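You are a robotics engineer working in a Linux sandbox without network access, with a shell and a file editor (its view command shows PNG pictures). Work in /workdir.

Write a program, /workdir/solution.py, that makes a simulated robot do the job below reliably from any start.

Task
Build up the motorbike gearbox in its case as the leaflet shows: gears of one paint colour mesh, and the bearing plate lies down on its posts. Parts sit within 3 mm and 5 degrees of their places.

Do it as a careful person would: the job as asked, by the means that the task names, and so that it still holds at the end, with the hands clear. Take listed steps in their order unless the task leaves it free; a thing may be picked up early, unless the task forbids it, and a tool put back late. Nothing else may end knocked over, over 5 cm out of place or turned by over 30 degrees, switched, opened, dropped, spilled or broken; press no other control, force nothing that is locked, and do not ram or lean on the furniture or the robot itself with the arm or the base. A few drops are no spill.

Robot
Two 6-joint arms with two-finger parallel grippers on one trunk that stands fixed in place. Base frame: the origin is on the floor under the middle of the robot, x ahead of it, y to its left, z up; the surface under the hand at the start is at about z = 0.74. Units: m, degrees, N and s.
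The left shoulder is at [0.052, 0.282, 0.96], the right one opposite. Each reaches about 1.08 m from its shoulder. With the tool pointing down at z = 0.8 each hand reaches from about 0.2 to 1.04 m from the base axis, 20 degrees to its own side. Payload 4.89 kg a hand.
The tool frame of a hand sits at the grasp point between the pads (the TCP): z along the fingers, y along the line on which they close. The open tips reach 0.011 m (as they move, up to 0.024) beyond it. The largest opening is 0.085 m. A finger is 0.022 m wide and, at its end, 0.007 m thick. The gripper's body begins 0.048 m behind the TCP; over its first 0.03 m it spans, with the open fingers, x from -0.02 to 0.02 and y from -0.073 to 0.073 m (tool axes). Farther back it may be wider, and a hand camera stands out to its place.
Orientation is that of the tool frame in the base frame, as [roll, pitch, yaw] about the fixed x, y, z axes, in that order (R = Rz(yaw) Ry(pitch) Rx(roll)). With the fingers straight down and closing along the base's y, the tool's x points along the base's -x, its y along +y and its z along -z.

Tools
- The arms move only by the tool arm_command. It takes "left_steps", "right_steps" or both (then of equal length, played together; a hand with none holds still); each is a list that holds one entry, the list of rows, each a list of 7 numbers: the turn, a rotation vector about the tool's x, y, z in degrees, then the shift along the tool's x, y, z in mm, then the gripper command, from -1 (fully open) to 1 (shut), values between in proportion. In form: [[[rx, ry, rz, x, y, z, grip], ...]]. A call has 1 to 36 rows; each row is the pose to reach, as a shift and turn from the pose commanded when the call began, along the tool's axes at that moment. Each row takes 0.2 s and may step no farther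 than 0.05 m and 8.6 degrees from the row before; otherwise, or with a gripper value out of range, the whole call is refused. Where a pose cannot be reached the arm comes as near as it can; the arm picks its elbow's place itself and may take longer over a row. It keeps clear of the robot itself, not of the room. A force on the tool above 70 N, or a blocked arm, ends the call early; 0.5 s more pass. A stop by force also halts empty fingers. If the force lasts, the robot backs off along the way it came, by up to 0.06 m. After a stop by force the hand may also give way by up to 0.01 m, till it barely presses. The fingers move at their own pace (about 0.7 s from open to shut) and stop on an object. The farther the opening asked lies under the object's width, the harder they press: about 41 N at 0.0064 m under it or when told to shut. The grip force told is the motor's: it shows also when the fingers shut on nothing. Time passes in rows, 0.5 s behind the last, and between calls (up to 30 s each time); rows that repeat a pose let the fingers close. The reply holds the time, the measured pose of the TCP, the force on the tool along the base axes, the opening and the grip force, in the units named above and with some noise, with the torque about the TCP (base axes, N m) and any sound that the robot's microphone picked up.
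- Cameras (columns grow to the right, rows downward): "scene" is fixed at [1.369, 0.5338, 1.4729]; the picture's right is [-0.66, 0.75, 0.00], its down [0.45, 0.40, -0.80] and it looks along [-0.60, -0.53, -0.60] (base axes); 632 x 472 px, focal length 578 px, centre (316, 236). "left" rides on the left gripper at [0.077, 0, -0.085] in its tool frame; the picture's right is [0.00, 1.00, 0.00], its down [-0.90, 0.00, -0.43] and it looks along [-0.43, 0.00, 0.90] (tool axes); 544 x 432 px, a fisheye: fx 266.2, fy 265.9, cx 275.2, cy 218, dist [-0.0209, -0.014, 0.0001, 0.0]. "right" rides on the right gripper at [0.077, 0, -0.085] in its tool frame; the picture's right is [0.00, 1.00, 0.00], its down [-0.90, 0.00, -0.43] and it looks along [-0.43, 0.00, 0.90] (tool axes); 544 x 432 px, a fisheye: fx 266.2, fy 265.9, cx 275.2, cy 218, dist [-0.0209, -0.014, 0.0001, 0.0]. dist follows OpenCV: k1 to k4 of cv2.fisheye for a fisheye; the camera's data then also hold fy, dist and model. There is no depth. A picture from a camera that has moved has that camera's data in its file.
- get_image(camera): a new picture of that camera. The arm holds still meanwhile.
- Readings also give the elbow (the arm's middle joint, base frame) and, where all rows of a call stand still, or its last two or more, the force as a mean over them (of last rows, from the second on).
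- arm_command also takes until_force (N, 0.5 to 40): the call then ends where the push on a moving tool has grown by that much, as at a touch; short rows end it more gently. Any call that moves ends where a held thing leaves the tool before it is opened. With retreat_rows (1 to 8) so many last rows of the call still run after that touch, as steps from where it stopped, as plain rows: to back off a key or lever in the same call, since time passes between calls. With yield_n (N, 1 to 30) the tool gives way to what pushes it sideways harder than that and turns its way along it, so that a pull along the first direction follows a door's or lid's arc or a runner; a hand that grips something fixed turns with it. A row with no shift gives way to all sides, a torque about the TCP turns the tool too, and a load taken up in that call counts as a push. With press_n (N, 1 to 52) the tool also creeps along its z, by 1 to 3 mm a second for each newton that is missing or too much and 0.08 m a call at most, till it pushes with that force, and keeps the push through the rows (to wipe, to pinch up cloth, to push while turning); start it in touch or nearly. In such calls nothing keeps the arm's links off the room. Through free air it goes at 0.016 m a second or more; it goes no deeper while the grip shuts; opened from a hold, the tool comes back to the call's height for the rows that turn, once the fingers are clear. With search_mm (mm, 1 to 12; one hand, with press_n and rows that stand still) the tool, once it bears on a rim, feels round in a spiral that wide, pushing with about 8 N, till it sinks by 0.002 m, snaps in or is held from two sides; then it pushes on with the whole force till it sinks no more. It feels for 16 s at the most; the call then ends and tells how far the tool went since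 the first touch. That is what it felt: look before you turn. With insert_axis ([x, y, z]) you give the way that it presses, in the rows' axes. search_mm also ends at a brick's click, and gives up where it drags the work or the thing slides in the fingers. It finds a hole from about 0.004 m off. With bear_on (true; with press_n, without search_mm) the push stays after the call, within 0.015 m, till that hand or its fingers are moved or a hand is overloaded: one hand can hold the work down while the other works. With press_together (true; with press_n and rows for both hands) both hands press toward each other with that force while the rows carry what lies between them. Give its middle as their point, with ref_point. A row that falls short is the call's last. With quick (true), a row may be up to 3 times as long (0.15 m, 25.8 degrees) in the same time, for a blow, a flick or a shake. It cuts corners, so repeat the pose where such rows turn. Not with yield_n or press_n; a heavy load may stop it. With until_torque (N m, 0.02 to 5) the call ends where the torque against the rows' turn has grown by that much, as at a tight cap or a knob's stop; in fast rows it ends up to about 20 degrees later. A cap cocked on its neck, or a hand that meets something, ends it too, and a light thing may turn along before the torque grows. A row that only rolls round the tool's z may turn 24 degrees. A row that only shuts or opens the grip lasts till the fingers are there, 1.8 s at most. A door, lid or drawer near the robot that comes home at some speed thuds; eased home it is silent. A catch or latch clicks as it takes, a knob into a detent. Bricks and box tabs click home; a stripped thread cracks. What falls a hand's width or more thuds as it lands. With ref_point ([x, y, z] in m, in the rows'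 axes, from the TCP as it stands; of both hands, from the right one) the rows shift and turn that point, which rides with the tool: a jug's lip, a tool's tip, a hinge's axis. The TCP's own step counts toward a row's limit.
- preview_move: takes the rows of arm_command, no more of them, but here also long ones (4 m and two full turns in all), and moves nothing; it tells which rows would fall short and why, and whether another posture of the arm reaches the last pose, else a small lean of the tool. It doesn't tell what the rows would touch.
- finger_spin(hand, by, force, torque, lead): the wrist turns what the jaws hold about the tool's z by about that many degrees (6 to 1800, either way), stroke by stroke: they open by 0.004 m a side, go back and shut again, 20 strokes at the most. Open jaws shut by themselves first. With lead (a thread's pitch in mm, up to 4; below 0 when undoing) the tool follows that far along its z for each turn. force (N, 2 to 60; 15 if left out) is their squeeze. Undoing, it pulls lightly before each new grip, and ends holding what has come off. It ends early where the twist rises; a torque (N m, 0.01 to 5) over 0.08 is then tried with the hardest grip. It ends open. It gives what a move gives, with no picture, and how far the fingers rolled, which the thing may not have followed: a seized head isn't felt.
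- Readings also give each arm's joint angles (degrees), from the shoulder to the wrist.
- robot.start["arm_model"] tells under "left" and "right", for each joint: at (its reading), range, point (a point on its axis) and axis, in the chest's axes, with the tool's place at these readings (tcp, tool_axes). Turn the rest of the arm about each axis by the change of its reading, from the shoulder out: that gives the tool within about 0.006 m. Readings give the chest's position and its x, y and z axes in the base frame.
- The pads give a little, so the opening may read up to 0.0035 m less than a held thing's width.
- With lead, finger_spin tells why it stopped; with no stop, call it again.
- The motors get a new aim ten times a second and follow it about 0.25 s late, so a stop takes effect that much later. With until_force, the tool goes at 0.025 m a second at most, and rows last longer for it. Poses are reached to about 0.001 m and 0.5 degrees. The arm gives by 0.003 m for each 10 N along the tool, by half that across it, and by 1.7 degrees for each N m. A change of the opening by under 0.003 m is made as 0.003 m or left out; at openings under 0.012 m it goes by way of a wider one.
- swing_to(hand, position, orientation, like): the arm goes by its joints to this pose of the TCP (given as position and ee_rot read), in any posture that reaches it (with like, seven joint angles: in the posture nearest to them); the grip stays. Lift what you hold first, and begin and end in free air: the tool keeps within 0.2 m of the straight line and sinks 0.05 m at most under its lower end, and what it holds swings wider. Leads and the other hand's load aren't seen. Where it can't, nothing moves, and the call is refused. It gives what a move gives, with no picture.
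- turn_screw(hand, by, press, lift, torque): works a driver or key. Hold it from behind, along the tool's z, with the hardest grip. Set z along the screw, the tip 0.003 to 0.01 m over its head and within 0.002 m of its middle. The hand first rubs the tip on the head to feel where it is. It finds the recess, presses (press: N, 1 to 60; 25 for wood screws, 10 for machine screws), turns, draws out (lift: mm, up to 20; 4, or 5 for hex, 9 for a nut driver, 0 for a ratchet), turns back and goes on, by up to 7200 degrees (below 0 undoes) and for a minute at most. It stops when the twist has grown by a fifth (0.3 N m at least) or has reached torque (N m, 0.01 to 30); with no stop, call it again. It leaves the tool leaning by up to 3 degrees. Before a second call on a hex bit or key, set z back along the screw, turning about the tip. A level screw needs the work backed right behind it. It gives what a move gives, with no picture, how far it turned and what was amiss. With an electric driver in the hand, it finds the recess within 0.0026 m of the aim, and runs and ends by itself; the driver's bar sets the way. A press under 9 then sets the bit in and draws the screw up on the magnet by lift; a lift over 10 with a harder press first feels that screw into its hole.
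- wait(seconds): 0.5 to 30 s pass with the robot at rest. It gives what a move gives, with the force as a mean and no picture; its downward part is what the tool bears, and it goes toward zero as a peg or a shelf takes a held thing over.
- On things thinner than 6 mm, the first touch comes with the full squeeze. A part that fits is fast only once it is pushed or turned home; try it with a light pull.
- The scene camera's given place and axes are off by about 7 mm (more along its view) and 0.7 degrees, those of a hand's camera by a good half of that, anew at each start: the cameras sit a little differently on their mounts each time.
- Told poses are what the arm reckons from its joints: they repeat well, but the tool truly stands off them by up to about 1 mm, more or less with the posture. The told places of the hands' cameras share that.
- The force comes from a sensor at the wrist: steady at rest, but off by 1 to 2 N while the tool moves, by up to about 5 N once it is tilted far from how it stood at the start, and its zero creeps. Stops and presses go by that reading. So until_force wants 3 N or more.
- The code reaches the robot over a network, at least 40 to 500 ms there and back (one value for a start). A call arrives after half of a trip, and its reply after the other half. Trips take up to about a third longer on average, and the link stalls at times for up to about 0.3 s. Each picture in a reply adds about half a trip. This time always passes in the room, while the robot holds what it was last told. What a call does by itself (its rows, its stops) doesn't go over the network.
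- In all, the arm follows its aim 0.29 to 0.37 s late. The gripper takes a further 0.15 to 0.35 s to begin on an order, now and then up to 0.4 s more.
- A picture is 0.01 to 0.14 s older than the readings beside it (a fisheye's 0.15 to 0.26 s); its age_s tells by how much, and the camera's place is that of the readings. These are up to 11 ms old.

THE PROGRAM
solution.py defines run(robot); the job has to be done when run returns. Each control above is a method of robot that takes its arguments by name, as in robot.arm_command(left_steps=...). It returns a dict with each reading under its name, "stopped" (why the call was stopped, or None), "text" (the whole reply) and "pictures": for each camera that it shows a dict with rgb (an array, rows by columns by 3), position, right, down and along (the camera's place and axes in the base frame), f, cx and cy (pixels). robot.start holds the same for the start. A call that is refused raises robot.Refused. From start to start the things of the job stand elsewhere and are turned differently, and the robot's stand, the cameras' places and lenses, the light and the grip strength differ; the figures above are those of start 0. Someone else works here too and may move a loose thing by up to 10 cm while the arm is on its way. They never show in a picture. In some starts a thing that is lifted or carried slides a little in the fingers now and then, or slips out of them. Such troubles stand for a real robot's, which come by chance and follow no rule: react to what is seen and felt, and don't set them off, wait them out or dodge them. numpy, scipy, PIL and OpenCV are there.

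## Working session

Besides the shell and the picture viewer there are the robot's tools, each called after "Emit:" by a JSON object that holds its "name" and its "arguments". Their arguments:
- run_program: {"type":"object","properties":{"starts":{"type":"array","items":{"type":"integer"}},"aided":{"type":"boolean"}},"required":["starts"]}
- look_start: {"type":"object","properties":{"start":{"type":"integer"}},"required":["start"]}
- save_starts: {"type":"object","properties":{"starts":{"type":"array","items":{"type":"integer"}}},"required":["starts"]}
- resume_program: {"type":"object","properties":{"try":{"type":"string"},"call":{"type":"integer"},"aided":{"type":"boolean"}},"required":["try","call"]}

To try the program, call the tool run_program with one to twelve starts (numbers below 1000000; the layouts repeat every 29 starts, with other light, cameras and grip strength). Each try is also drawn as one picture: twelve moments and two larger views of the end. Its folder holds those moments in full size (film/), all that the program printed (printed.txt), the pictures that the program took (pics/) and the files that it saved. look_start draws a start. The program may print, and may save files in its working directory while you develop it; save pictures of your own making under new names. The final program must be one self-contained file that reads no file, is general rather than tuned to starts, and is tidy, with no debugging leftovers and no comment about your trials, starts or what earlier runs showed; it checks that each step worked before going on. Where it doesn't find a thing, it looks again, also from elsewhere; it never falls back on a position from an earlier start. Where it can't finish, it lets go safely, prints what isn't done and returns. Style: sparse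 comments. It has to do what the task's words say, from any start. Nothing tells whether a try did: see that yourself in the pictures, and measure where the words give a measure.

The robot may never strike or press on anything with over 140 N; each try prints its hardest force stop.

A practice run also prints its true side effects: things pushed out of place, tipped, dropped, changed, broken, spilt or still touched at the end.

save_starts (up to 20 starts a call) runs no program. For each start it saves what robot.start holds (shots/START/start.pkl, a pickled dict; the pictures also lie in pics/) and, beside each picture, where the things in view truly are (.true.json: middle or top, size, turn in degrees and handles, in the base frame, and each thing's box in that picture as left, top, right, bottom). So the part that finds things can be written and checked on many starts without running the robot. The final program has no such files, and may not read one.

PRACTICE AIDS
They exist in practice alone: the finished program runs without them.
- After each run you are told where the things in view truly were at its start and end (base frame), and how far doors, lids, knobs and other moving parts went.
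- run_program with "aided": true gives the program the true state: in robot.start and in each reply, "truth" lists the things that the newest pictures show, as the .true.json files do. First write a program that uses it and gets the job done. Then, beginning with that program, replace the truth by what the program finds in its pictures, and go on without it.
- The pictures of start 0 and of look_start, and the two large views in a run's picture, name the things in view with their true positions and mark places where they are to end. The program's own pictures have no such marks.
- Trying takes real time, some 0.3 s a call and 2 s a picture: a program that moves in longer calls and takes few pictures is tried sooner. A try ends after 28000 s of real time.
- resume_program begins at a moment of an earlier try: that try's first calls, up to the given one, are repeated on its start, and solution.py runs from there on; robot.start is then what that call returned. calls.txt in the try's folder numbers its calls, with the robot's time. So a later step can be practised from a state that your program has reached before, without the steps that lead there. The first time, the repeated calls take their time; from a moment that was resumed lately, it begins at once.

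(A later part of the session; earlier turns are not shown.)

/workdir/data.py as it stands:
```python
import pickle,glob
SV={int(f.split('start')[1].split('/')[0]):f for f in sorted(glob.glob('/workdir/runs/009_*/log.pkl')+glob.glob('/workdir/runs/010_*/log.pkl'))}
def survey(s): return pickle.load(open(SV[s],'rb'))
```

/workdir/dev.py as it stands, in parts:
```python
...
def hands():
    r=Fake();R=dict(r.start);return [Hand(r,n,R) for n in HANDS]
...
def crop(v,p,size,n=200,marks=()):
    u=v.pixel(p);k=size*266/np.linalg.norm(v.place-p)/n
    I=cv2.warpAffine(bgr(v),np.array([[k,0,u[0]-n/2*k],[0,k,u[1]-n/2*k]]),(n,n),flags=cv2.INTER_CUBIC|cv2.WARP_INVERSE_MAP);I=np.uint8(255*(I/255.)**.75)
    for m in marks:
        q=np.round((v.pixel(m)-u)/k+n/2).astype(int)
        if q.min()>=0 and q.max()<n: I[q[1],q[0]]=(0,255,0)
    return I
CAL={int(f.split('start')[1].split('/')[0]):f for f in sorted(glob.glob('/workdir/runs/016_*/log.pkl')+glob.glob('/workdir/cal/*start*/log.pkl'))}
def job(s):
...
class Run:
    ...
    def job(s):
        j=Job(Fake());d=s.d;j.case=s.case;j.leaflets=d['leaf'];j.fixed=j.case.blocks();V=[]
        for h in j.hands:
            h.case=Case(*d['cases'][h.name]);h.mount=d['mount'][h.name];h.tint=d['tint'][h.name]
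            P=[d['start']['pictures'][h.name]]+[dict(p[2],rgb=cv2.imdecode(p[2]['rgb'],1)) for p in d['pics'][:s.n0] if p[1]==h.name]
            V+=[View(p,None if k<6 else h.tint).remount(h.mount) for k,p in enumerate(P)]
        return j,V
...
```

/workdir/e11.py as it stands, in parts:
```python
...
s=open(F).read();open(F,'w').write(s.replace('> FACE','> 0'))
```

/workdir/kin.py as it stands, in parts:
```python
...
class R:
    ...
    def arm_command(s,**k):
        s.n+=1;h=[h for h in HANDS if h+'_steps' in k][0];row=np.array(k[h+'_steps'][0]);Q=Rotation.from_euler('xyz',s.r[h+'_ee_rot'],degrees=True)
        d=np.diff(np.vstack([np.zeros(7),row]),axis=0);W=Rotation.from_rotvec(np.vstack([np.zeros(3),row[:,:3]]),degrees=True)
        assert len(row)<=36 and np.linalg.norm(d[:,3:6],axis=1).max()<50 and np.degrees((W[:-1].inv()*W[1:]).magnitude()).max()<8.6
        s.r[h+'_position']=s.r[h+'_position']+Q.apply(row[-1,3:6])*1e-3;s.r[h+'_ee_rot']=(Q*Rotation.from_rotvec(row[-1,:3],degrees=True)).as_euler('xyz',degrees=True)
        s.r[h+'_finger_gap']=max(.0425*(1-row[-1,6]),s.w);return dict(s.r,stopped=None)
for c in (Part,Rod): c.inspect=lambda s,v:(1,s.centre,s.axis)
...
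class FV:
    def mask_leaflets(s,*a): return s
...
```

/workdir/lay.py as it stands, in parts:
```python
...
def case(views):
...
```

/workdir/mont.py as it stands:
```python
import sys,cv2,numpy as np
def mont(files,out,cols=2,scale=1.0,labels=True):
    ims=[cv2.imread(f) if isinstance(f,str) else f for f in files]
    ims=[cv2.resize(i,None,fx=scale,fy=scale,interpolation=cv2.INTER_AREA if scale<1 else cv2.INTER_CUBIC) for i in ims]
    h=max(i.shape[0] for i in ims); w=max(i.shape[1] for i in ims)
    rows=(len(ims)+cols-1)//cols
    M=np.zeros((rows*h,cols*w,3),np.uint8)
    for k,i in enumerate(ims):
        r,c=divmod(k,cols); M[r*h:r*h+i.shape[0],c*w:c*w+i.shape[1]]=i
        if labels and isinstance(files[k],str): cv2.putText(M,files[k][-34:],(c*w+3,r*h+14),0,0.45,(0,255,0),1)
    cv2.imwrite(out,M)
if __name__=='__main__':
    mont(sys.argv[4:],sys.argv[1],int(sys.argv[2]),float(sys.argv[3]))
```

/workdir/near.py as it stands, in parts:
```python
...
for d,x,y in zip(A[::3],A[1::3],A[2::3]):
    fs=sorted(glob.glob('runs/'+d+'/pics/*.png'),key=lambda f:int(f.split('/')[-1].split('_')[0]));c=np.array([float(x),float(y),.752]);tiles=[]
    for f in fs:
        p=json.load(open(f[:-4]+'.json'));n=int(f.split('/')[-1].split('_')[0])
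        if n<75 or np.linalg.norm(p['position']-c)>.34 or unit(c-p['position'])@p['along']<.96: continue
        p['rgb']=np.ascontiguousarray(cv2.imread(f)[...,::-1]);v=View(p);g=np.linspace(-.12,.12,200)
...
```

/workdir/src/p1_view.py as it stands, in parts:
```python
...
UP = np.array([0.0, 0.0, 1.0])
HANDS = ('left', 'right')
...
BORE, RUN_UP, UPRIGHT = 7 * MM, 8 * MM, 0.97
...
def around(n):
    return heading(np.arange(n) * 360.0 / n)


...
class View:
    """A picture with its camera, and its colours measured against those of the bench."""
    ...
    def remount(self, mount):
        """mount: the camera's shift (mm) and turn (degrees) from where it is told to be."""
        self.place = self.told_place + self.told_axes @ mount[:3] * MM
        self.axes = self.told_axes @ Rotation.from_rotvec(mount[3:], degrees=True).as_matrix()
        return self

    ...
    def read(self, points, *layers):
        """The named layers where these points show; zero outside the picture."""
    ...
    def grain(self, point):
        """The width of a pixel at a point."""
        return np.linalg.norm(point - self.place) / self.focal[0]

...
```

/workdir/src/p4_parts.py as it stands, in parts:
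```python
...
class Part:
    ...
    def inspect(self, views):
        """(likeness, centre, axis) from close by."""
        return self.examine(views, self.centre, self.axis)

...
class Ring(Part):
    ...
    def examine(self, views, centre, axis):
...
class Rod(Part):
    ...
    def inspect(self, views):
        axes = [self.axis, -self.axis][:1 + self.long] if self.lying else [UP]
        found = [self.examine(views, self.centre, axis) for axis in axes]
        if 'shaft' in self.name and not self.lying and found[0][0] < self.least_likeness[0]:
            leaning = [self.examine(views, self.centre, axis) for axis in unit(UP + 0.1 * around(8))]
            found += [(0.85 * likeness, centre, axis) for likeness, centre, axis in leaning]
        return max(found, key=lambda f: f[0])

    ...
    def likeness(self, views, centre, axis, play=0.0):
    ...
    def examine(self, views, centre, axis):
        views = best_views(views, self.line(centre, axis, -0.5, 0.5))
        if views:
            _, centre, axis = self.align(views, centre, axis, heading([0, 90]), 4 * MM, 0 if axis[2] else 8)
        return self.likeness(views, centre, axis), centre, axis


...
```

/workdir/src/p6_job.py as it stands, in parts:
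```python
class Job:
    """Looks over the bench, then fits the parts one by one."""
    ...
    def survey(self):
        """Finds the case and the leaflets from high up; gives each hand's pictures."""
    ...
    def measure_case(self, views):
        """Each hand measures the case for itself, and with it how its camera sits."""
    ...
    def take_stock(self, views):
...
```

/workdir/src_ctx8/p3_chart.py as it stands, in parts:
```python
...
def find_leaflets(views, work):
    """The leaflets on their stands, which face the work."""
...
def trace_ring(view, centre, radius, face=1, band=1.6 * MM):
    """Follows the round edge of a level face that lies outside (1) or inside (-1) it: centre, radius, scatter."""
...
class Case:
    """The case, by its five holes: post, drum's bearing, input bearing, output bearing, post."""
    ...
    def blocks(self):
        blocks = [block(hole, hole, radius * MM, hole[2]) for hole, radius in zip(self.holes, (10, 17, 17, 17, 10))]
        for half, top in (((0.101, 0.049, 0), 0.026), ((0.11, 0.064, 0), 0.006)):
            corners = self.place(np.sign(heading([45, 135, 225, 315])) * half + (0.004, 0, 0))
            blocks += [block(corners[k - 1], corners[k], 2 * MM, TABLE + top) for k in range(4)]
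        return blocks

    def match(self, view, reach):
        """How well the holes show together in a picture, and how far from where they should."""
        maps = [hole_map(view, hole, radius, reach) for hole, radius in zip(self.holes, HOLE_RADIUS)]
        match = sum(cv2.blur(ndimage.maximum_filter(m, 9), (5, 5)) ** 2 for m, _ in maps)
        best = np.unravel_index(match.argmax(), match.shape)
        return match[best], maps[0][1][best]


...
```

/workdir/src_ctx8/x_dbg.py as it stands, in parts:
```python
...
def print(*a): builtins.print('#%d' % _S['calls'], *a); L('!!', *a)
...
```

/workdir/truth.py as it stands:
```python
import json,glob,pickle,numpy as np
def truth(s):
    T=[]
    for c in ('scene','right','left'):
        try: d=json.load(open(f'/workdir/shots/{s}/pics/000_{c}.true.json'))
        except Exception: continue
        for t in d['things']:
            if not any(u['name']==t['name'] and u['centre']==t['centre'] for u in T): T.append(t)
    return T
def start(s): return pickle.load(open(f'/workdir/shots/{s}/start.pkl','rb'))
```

```bash
cd /workdir && cat > rep.py <<'EOF'
"""replay of a no-tail run from its pics/: Replay(dir).job() -> job after measure_case, views"""
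from dev import *
import json
class Replay:
    Refused=KeyError
    def __init__(s,d):
        s.d=glob.glob('/workdir/runs/'+d)[-1]
        s.files=sorted([(int(f.split('/')[-1].split('_')[0]),f.split('_')[-1][:-4],f) for f in glob.glob(s.d+'/pics/*.png')])
        s.start=dict(start(0));s.start['pictures']={h:s.load(f) for n,h,f in s.files if n==0};s.r={k:v for k,v in s.start.items() if k!='pictures'};s.k=3;s.w=0;s.n=0
    def load(s,f):
        p=json.load(open(f[:-4]+'.json'));p['rgb']=np.ascontiguousarray(cv2.imread(f)[...,::-1]);return p
    def arm_command(s,**k):
        h=[h for h in HANDS if h+'_steps' in k][0];row=np.array(k[h+'_steps'][0]);Q=Rotation.from_euler('xyz',s.r[h+'_ee_rot'],degrees=True)
        s.r[h+'_position']=s.r[h+'_position']+Q.apply(row[-1,3:6])*1e-3;s.r[h+'_ee_rot']=(Q*Rotation.from_rotvec(row[-1,:3],degrees=True)).as_euler('xyz',degrees=True)
        s.r[h+'_finger_gap']=max(.0425*(1-row[-1,6]),s.w);return dict(s.r,stopped=None)
    def get_image(s,camera):
        s.n,h,f=s.files[s.k];s.k+=1;assert h==camera,(s.n,h);return dict(pictures={h:s.load(f)})
    def job(s):
        s.j=j=Job(s);V=j.survey();j.measure_case(V);return j,sum(V.values(),[])
    def views(s,a,b):
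        out=[]
        for n,h,f in s.files:
            if a<=n<=b:
                H=s.j.hands[HANDS.index(h)];v=View(s.load(f),H.tint).remount(H.mount).mask_leaflets(s.j.leaflets);v.n,v.hand=n,H;out.append(v)
        return out
    def pairs(s,a,b):
        P=[(v,min((r[2] for r in s.j.round),key=lambda e:np.linalg.norm(e.place-v.place)+np.linalg.norm(e.axes-v.axes))) for v in s.views(a,b)]
        return [(v,e) for v,e in P if np.linalg.norm(e.place-v.place)<.006]
    def aims(s,a,b):
        for n,h,f in s.files:
            if a<=n<=b:
                p=json.load(open(f[:-4]+'.json'));R=np.array([p[k] for k in('right','down','along')]).T;t=p['position']+R@[0,.0328,.1096];z=R@[0,-.43,.9]
                print('%d%s'%(n,h[0]),np.int32((t+z*(.75-t[2])/z[2])[:2]*1e3),int((t[2]-.74)*1e3),end='; ')
        print()
EOF
cat > t31.py <<'EOF'
from rep import *
r=Replay('046_start654321');j,V=r.job();print(r.n,j.case.middle,j.case.angle)
sg=Job.sightings
def f(s,p,c):
    a=sg(s,p,c);print(p.name,[(np.int32(x[0][:2]*1e3).tolist(),round(float(p.examine(c.views,*x)[0]),2)) for x in a]);return a
Job.sightings=f
j.take_stock(V);print(j.leaflets)
r.aims(90,215);r.aims(500,640)
EOF
python t31.py
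```

```text
84 [0.727 0.066 0.74 ] 91.66097626674939
bearing plate [([812, 307], 1.0)]
white output gear [([588, 50], 0.99)]
white input gear [([550, -177], 0.82)]
yellow output gear [([660, -92], 0.93)]
yellow input gear []
red output gear [([859, -175], 0.98)]
red input gear [([574, -50], 0.99)]
blue input gear [([580, 143], 0.97), ([745, -121], 0.41)]
blue output gear [([745, -121], 1.0)]
thrust collar [([869, -5], 0.93), ([645, -15], 0.84)]
thrust collar [([645, -15], 0.84)]
output shaft [([702, 218], 0.66), ([703, 219], 0.52)]
input shaft [([648, 216], 0.5), ([835, -70], 0.43), ([648, 216], 0.42), ([840, -72], 0.42), ([297, -215], 0.43), ([298, -215], 0.43), ([299, -239], 0.37)]
selector drum [([841, -72], 0.68), ([611, -32], 0.44), ([610, -32], 0.45), ([704, -97], 0.0), ([511, 6], 0.0)]
case dowel [([920, 84], 0.78), ([811, -349], 0.43), ([677, 424], 0.28)]
case dowel [([811, -349], 0.43), ([677, 424], 0.28)]
[array([0.51 , 0.083, 3.024]), array([ 0.554, -0.525,  1.616]), array([   0.724,    0.8  , -178.367])]
94l [701 217] 154; 96l [703 217] 154; 99l [648 215] 154; 101l [648 216] 154; 103l [724  67] 168; 106l [727  65] 169; 108l [726  67] 169; 113r [868  -7] 74; 115r [645 -17] 75; 118r [ 377 -220] 344; 120r [619 -81] 343; 122r [ 899 -139] 345; 126r [ 800 -359] 343; 128r [ 551 -449] 343; 130r [671  42] 157; 132r [703  10] 158; 135r [751  11] 159; 137r [784  43] 159; 141l [381 220] 343; 144l [619  80] 343; 146l [898 143] 345; 149l [799 361] 344; 151l [551 449] 342; 154l [673  86] 160; 156l [703 121] 159; 158l [748 119] 160; 160l [781  89] 159; 163l [626  66] 168; 165l [626  65] 169; 167l [627  68] 169; 171l [825  66] 169; 173l [827  66] 169; 175l [827  67] 169; 179l [646 -17] 75; 181l [647 -15] 75; 184r [ 626 -143] 167; 186r [ 625 -145] 169; 189r [ 628 -143] 169; 192r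 [ 826 -141] 169; 195r [ 825 -144] 168; 197r [ 828 -143] 168; 199r [1008 -173] 70; 201r [650 217] 155; 204r [649 215] 154; 211r [728  60] 200; 
501l [920  84] 81; 503l [923  83] 81; 516l [846  96] 82; 518l [846  95] 82; 525l [729 -17] 164; 544r [ 809 -349] 81; 546r [ 810 -351] 81; 556r [ 815 -349] 82; 558r [ 813 -349] 81; 560r [ 813 -352] 82; 570r [ 814 -348] 168; 572r [ 814 -351] 169; 574r [ 816 -351] 169; 576r [ 865 -375] 82; 578r [ 866 -373] 82; 580r [ 864 -325] 82; 582r [ 865 -323] 82; 584r [ 812 -301] 81; 586r [ 813 -298] 82; 589r [ 377 -221] 342; 591r [617 -81] 344; 594r [ 899 -139] 345; 597r [ 800 -358] 344; 599r [ 552 -451] 343; 601r [672  41] 157; 603r [703   9] 158; 605r [751  10] 159; 607r [783  43] 159; 612l [381 220] 343; 614l [622  82] 344; 616l [898 143] 344; 619l [799 361] 343; 621l [551 449] 340; 623l [673  87] 161; 625l [703 121] 159; 628l [748 118] 159; 630l [781  88] 159; 638l [379 220] 346; 640l [620  80] 344; 
```

```bash
cd /workdir && cat > t32.py <<'EOF'
from rep import *
r=Replay('046_start654321');j,V=r.job();j.take_stock(V);p=j.parts[13]
T=[]
for a,b in ((544,546),(556,560),(501,503),(516,518)):
    W=r.views(a,b);p.centre={544:np.array([.811,-.349,.753]),556:np.array([.811,-.349,.753]),501:np.array([.92,.084,.753]),516:np.array([.846,.096,.753])}[a];p.axis=UP
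    print(a,p.inspect(W));T+=[crop(v,p.centre,.07) for v in W[:2 if a>520 else 1]]
c=np.array([.678,.425,.753]);W=sorted(V,key=lambda v:v.grain(c));W=[v for v in W if v.read(c[None],'clear')[0]>.5][:6]
T+=[crop(v,c,.07) for v in W];print([(round(v.grain(c)*1e3,2),round(float(p.likeness([v],c,UP,.002)),2)) for v in W])
T+=[0*T[0]]*(12-len(T))
cv2.imwrite('v/a.png',np.vstack([np.hstack(T[:6]),np.hstack(T[6:12])]))
EOF
rm -f v/a.png; python t32.py
```

```text
544 (np.float64(0.48247700454323117), array([ 0.815, -0.351,  0.753]), array([0., 0., 1.]))
556 (np.float64(0.5002164840698242), array([ 0.815, -0.351,  0.753]), array([0., 0., 1.]))
501 (np.float64(0.7855139374732971), array([0.921, 0.083, 0.753]), array([0., 0., 1.]))
516 (np.float64(0.8232110142707825), array([0.847, 0.096, 0.753]), array([0., 0., 1.]))
[(np.float64(1.49), 0.84), (np.float64(1.58), 0.01), (np.float64(1.68), 0.85), (np.float64(1.72), 0.3), (np.float64(1.73), 0.25), (np.float64(1.76), 0.01)]
```

View /workdir/v/a.png

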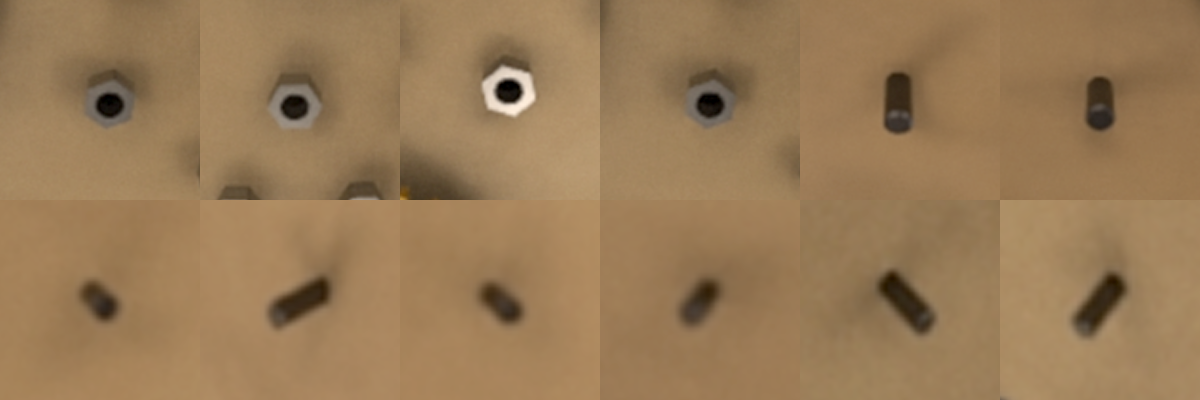

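```bash
cd /workdir; cat > t33.py <<'EOF'
from rep import *
r=Replay('046_start77777');r.aims(375,900)
r=Replay('046_start123456');r.aims(235,290)
EOF
python t33.py
```

```text
383l [816  25] 170; 385l [818  24] 169; 387l [816  27] 169; 389l [832  41] 74; 398l [831  44] 74; 401l [830  44] 74; 411l [832  42] 169; 413l [834  42] 169; 415l [834  43] 170; 417l [379 217] 345; 419l [618  79] 342; 422l [899 139] 345; 425l [800 359] 343; 427l [551 452] 345; 429l [659 -25] 158; 431l [691   8] 160; 433l [735   8] 159; 435l [769 -23] 160; 440r [ 379 -222] 343; 442r [620 -79] 345; 444r [ 896 -144] 343; 448r [ 802 -359] 343; 450r [ 550 -451] 344; 452r [656 -71] 158; 454r [ 691 -103] 159; 456r [ 737 -102] 159; 458r [770 -70] 159; 469l [379 218] 342; 471l [619  77] 344; 473l [899 139] 344; 476l [800 359] 343; 478l [548 452] 345; 480l [661 -26] 160; 482l [690   7] 160; 485l [736   7] 159; 487l [768 -23] 160; 491r [ 379 -220] 344; 493r [621 -84] 344; 495r [ 897 -142] 344; 498r [ 801 -359] 343; 500r [ 550 -456] 344; 502r [657 -69] 161; 504r [ 691 -103] 159; 506r [ 737 -102] 158; 508r [770 -69] 160; 513l [836  54] 73; 522l [837  52] 74; 524l [838  53] 74; 533l [835  50] 169; 535l [837  49] 169; 538l [837  51] 169; 540l [379 218] 345; 542l [618  77] 343; 544l [899 142] 345; 547l [801 359] 343; 549l [549 448] 344; 551l [656 -25] 157; 553l [691   7] 161; 555l [736   8] 158; 557l [768 -23] 160; 561r [ 380 -220] 343; 563r [622 -82] 344; 565r [ 895 -144] 343; 568r [ 800 -359] 343; 571r [ 553 -452] 342; 573r [657 -72] 158; 575r [ 691 -103] 159; 577r [ 736 -103] 159; 579r [770 -69] 159; 596l [832  43] 169; 598l [834  41] 169; 600l [834  43] 169; 602l [379 218] 346; 604l [618  78] 342; 606l [899 140] 345; 609l [799 359] 343; 611l [549 452] 345; 613l [658 -25] 158; 615l [691   8] 160; 617l [735   7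] 158; 619l [769 -23] 159; 623r [ 379 -220] 343; 626r [620 -82] 344; 628r [ 896 -142] 343; 631r [ 802 -360] 343; 633r [ 550 -453] 344; 635r [658 -71] 158; 637r [ 691 -105] 158; 639r [ 737 -102] 159; 641r [770 -68] 160; 644r [811 -45] 168; 646r [813 -49] 169; 648r [814 -45] 169; 652l [812 165] 168; 654l [814 163] 168; 656l [813 163] 169; 660l [1006  -46] 146; 664l [1008  -41] 145; 666l [1009  -42] 146; 670l [1007  161] 158; 673l [1009  162] 159; 677l [1011  167] 159; 680l [612 -47] 171; 682l [614 -48] 169; 684l [614 -47] 169; 687l [612 162] 169; 689l [613 161] 169; 691l [613 164] 170; 694r [ 813 -257] 168; 696r [ 812 -258] 169; 698r [ 814 -257] 169; 701l [812 369] 170; 704l [814 372] 169; 706l [813 373] 169; 709r [1011 -257] 159; 712r [1008 -259] 158; 715r [1010 -254] 158; 718r [ 612 -256] 169; 720r [ 612 -258] 169; 722r [ 614 -257] 169; 725l [1012  374] 166; 728l [1012  371] 166; 732l [1011  374] 166; 735l [612 372] 169; 737l [614 372] 169; 739l [613 374] 169; 743l [415 -45] 187; 746l [420 -48] 146; 748l [418 -47] 146; 751l [414 165] 159; 754l [417 163] 158; 756l [412 168] 147; 759r [ 812 -467] 167; 762r [ 811 -468] 169; 764r [ 815 -467] 169; 767r [ 411 -260] 159; 769r [ 417 -259] 158; 772r [ 414 -258] 166; 776l [413 372] 169; 778l [414 371] 169; 780l [413 373] 169; 784r [1010 -468] 159; 787r [1010 -466] 167; 790r [1012 -464] 159; 794r [ 612 -466] 169; 796r [ 612 -468] 169; 798r [ 614 -467] 169; 801r [ 418 -463] 158; 804r [ 415 -470] 159; 806r [ 415 -464] 147; 
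239r [ 682 -243] 75; 247r [743 -98] 150; 262r [ 617 -144] 75; 281r [744 -55] 168; 283r [745 -58] 168; 285r [748 -56] 168; 287r [ 380 -221] 343; 289r [619 -82] 344; 
```

View /workdir/runs/046_start77777/film.png

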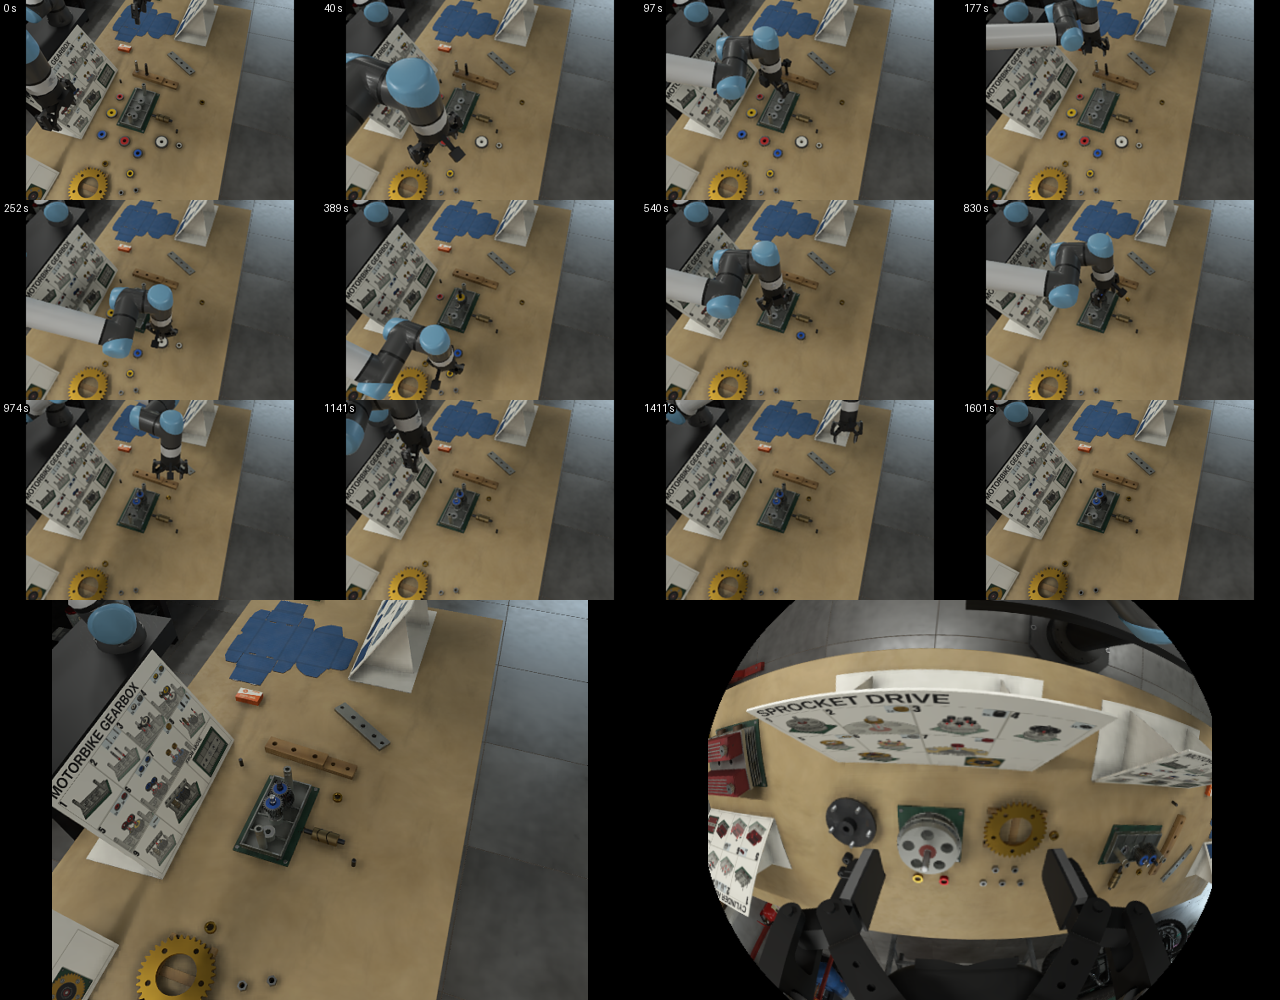

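```bash
cd /workdir && cat > t34.py <<'EOF'
from rep import *
r=Replay('046_start77777');j,V=r.job();j.take_stock(V);p=j.parts[10]
T=[]
for a,b,c in ((389,389,(.832,.042)),(398,401,(.831,.044)),(513,513,(.836,.053)),(522,524,(.837,.052))):
    W=r.views(a,b);p.centre=np.array([*c,.745]);p.axis=UP
    x=p.inspect(W);print(a,x,[trace_ring(v,x[1]+.005*UP,BORE) for v in W]);T+=[crop(v,p.centre,.07,marks=x[1]+.005*UP+around(24)*.012) for v in W]
T+=[crop(v,p.centre,.08) for v in r.views(383,387)+r.views(411,415)+r.views(533,538)+r.views(596,600)]
cv2.imwrite('v/a.png',np.vstack([np.hstack(T[k:k+6]) for k in (0,6,12)]))
EOF
rm -f v/a.png; python t34.py; awk 'NR>=352 && NR<=388 {printf "%s %s %s; ", $1,$2,substr($4,1,3)}' runs/046_start77777/calls.txt
```

```text
389 (np.float64(0.9286523392761437), array([0.831, 0.044, 0.745]), array([0., 0., 1.])) [(array([0.831, 0.044, 0.75 ]), np.float64(0.007335933805363545), np.float64(0.0003162945232459813))]
398 (np.float64(0.7995574452336365), array([0.834, 0.043, 0.745]), array([0., 0., 1.])) [(array([0.836, 0.043, 0.75 ]), np.float64(0.005842508625192336), np.float64(0.00035314279893617023)), (array([0.833, 0.042, 0.75 ]), np.float64(0.006223816766640631), np.float64(0.00047950413304171215))]
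513 (np.float64(0.7313192215578667), array([0.838, 0.054, 0.745]), array([0., 0., 1.])) [(array([0.839, 0.054, 0.75 ]), np.float64(0.006036755635497461), np.float64(0.0005693260945272352))]
522 (np.float64(0.9854849728458625), array([0.837, 0.051, 0.745]), array([0., 0., 1.])) [(array([0.837, 0.052, 0.75 ]), np.float64(0.007653083510368115), np.float64(0.0005349868279073923)), (array([0.837, 0.051, 0.75 ]), np.float64(0.007080896399777517), np.float64(0.00018990958568849866))]
352 697.7 arm; 353 699.2 arm; 354 699.3 get; 355 702.7 arm; 356 702.8 get; 357 704.5 arm; 358 705.6 arm; 359 708.0 arm; 360 709.4 arm; 361 710.7 arm; 362 712.5 arm; 363 717.7 arm; 364 721.0 arm; 365 722.8 arm; 366 722.9 get; 367 727.5 arm; 368 727.6 get; 369 732.2 arm; 370 732.3 get; 371 736.4 arm; 372 736.5 get; 373 739.1 arm; 374 739.2 get; 375 741.4 arm; 376 741.5 get; 377 746.7 arm; 378 747.7 arm; 379 747.7 get; 380 750.6 arm; 381 750.6 get; 382 754.5 arm; 383 754.5 get; 384 757.0 arm; 385 757.0 get; 386 759.5 arm; 387 759.5 get; 388 762.0 arm; 
```

View /workdir/v/a.png

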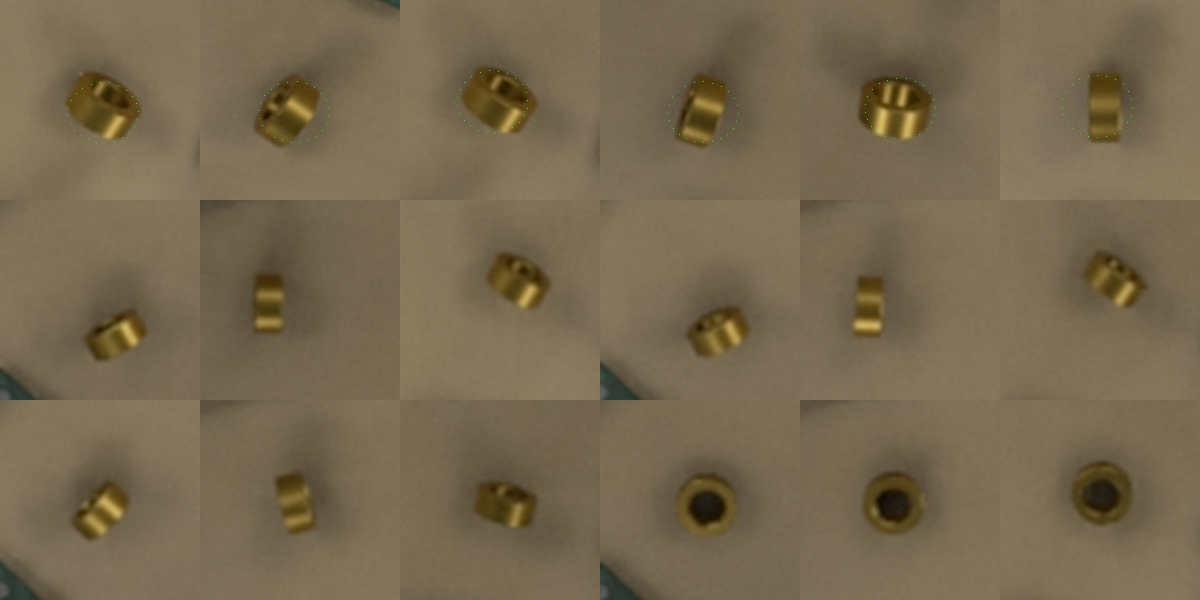

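```bash
cd /workdir; cat lk.py; python lk.py '0[23]?' 2>&1 | tail -30; python - <<'EOF'
import glob,re,numpy as np,collections
D=collections.defaultdict(lambda:[[],[]])
for f in glob.glob('/workdir/runs/03[3-9]*/dbg.txt')+glob.glob('/workdir/runs/040*/dbg.txt'):
    for l in open(f):
        m=re.match(r'\d+ \d+s\s+fit (.*?) (-?\d\.\d\d) \[.*?\] \[.*?\] true\[(.*?)\]',l)
        if m and float(m[2])>.2: D[m[1].split()[-1]][int(np.linalg.norm(np.array(m[3].split(),float))>15)].append(float(m[2]))
for k,(t,f) in D.items(): print(k,'true',sorted(t)[:14],len(t),'false',sorted(f)[::-1][:14],len(f))
EOF
nproc; free -g | head -2
```

```text
import glob,re,collections,sys,numpy as np
D=collections.defaultdict(list);F=collections.defaultdict(list)
for pat in sys.argv[1:]:
  for f in glob.glob('runs/%s_*/dbg.txt'%pat):
    for l in open(f):
        m=re.search(r'inspect (.*?) (\d\.\d\d) \[.*?\] \[.*?\] (true\[(.*?)\]|-)',l)
        if m:
            e=np.linalg.norm([float(x) for x in m[4].split()]) if m[4] else 99
            (D if e<4 else F)[m[1]].append(float(m[2]))
for k in D: print(k,len(D[k]),sorted(D[k])[:5],'med',np.median(D[k]),'| off:',sorted(F[k])[::-1][:6])
selector drum 118 [0.48, 0.5, 0.56, 0.56, 0.56] med 0.63 | off: [0.78, 0.75, 0.72, 0.66, 0.62, 0.61]
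output shaft 145 [0.08, 0.6, 0.6, 0.6, 0.61] med 0.67 | off: [0.38, 0.0, 0.0]
input shaft 156 [0.2, 0.39, 0.39, 0.4, 0.4] med 0.48 | off: [0.47, 0.45, 0.44, 0.43, 0.41, 0.41]
white output gear 75 [0.2, 0.27, 0.82, 0.82, 0.82] med 0.98 | off: [0.0, 0.0, 0.0]
white input gear 82 [0.58, 0.7, 0.7, 0.7, 0.82] med 0.92 | off: [0.82, 0.22, 0.12, 0.05, 0.02, 0.0]
yellow output gear 79 [0.0, 0.86, 0.86, 0.92, 0.93] med 0.98 | off: [1.0, 0.18, 0.13, 0.07, 0.0, 0.0]
yellow input gear 94 [0.39, 0.46, 0.7, 0.7, 0.7] med 0.91 | off: [0.25, 0.25, 0.25, 0.24, 0.0, 0.0]
red output gear 76 [0.4, 0.63, 0.74, 0.74, 0.74] med 0.84 | off: [0.84, 0.0, 0.0]
red input gear 62 [0.69, 0.69, 0.69, 0.69, 0.69] med 0.8 | off: [0.0, 0.0]
blue input gear 53 [0.94, 0.94, 0.94, 0.96, 0.97] med 0.99 | off: [1.0, 0.69, 0.47, 0.12, 0.12, 0.03]
blue output gear 60 [0.85, 0.85, 0.94, 0.96, 0.98] med 1.0 | off: [0.63, 0.44, 0.0, 0.0, 0.0]
thrust collar 145 [0.18, 0.18, 0.36, 0.46, 0.46] med 0.93 | off: [0.84, 0.72, 0.64, 0.44, 0.05, 0.01]
case dowel 157 [0.48, 0.5, 0.53, 0.56, 0.57] med 0.81 | off: [0.82, 0.81, 0.8, 0.77, 0.57, 0.49]
bearing plate 44 [1.0, 1.0, 1.0, 1.0, 1.0] med 1.0 | off: [1.0, 0.0]
shaft true [0.39, 0.39, 0.4, 0.4, 0.4, 0.4, 0.4, 0.4, 0.4, 0.4, 0.4, 0.4, 0.41, 0.41] 55 false [0.79, 0.51, 0.46, 0.45, 0.45, 0.44, 0.44, 0.43, 0.42, 0.41, 0.41, 0.4, 0.37, 0.33] 16
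gear true [0.29, 0.3, 0.31, 0.31, 0.32, 0.33, 0.34, 0.35, 0.35, 0.35, 0.35, 0.36, 0.36, 0.36] 138 false [1.34, 1.34, 1.31, 1.29, 1.26, 1.26, 1.25, 1.22, 1.2, 1.14, 1.13, 1.13, 1.11, 1.11] 162
collar true [0.32, 0.34, 0.34, 0.48, 0.49, 0.52, 0.52, 0.55, 0.6, 0.61, 0.62, 0.73, 0.73, 0.76] 48 false [1.11, 1.06, 1.04, 1.02, 1.0, 0.94, 0.92, 0.91, 0.85, 0.82, 0.81, 0.77, 0.77, 0.76] 33
dowel true [0.43, 0.44, 0.45, 0.46, 0.48, 0.48, 0.48, 0.49, 0.5, 0.5, 0.52, 0.52, 0.53, 0.54] 48 false [0.8, 0.77, 0.76, 0.75, 0.75, 0.75, 0.74, 0.73, 0.73, 0.73, 0.72, 0.71, 0.65, 0.64] 105
drum true [] 0 false [0.68, 0.68, 0.53, 0.49, 0.33, 0.33] 6
2
               total        used        free      shared  buff/cache   available
Mem:               3           0           3           0           0           3
```

```bash
cd /workdir && cat truth.py; cat > mkcal.py <<'EOF'
"""cache calibration of no-tail runs"""
from rep import *
import os
from multiprocessing import Pool
def one(d):
    o='/tmp/cal/'+d+'.pkl'
    if os.path.exists(o): return
    r=Replay(d);j,V=r.job();j.leaflets=find_leaflets(V,j.case.middle)
    pickle.dump(dict(n=r.n,leaf=j.leaflets,hands=[(h.mount,h.tint,h.case.middle,h.case.angle) for h in j.hands]),open(o,'wb'))
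os.makedirs('/tmp/cal',exist_ok=True)
with Pool(4) as P: P.map(one,[d.split('/')[-1] for d in sorted(glob.glob('runs/04[1-9]_*')+glob.glob('runs/05*'))],1)
EOF
cat >> rep.py <<'EOF'
    def quick(s):
        d=pickle.load(open('/tmp/cal/'+s.d.split('/')[-1]+'.pkl','rb'));s.j=j=Job(s);j.leaflets=d['leaf'];s.n=d['n'];V=[]
        for h,(m,t,c,a) in zip(j.hands,d['hands']):
            h.mount,h.tint,h.case=m,t,Case(c,a);F=[f for n,k,f in s.files if k==h.name and n<=s.n]
            if s.full: V+=[View(s.load(f),None if k<6 else t).remount(m) for k,f in enumerate(F)]
        j.case=h.case;j.fixed=j.case.blocks();j.round=[(0,0,v) for v in V];s.truth=truth(int(s.d.split('start')[1])%29);return j,V
    full=True
RUNS=[f.split('/')[-1][:-4] for f in sorted(glob.glob('/tmp/cal/*.pkl'))]
EOF
time OMP_NUM_THREADS=1 OPENBLAS_NUM_THREADS=1 python mkcal.py 2>&1 | tail -3; ls /tmp/cal | wc -l
```

```text
import json,glob,pickle,numpy as np
def truth(s):
    T=[]
    for c in ('scene','right','left'):
        try: d=json.load(open(f'/workdir/shots/{s}/pics/000_{c}.true.json'))
        except Exception: continue
        for t in d['things']:
            if not any(u['name']==t['name'] and u['centre']==t['centre'] for u in T): T.append(t)
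    return T
def start(s): return pickle.load(open(f'/workdir/shots/{s}/start.pkl','rb'))
42
real	5m12.507s
user	10m4.616s
sys	0m4.585s
```

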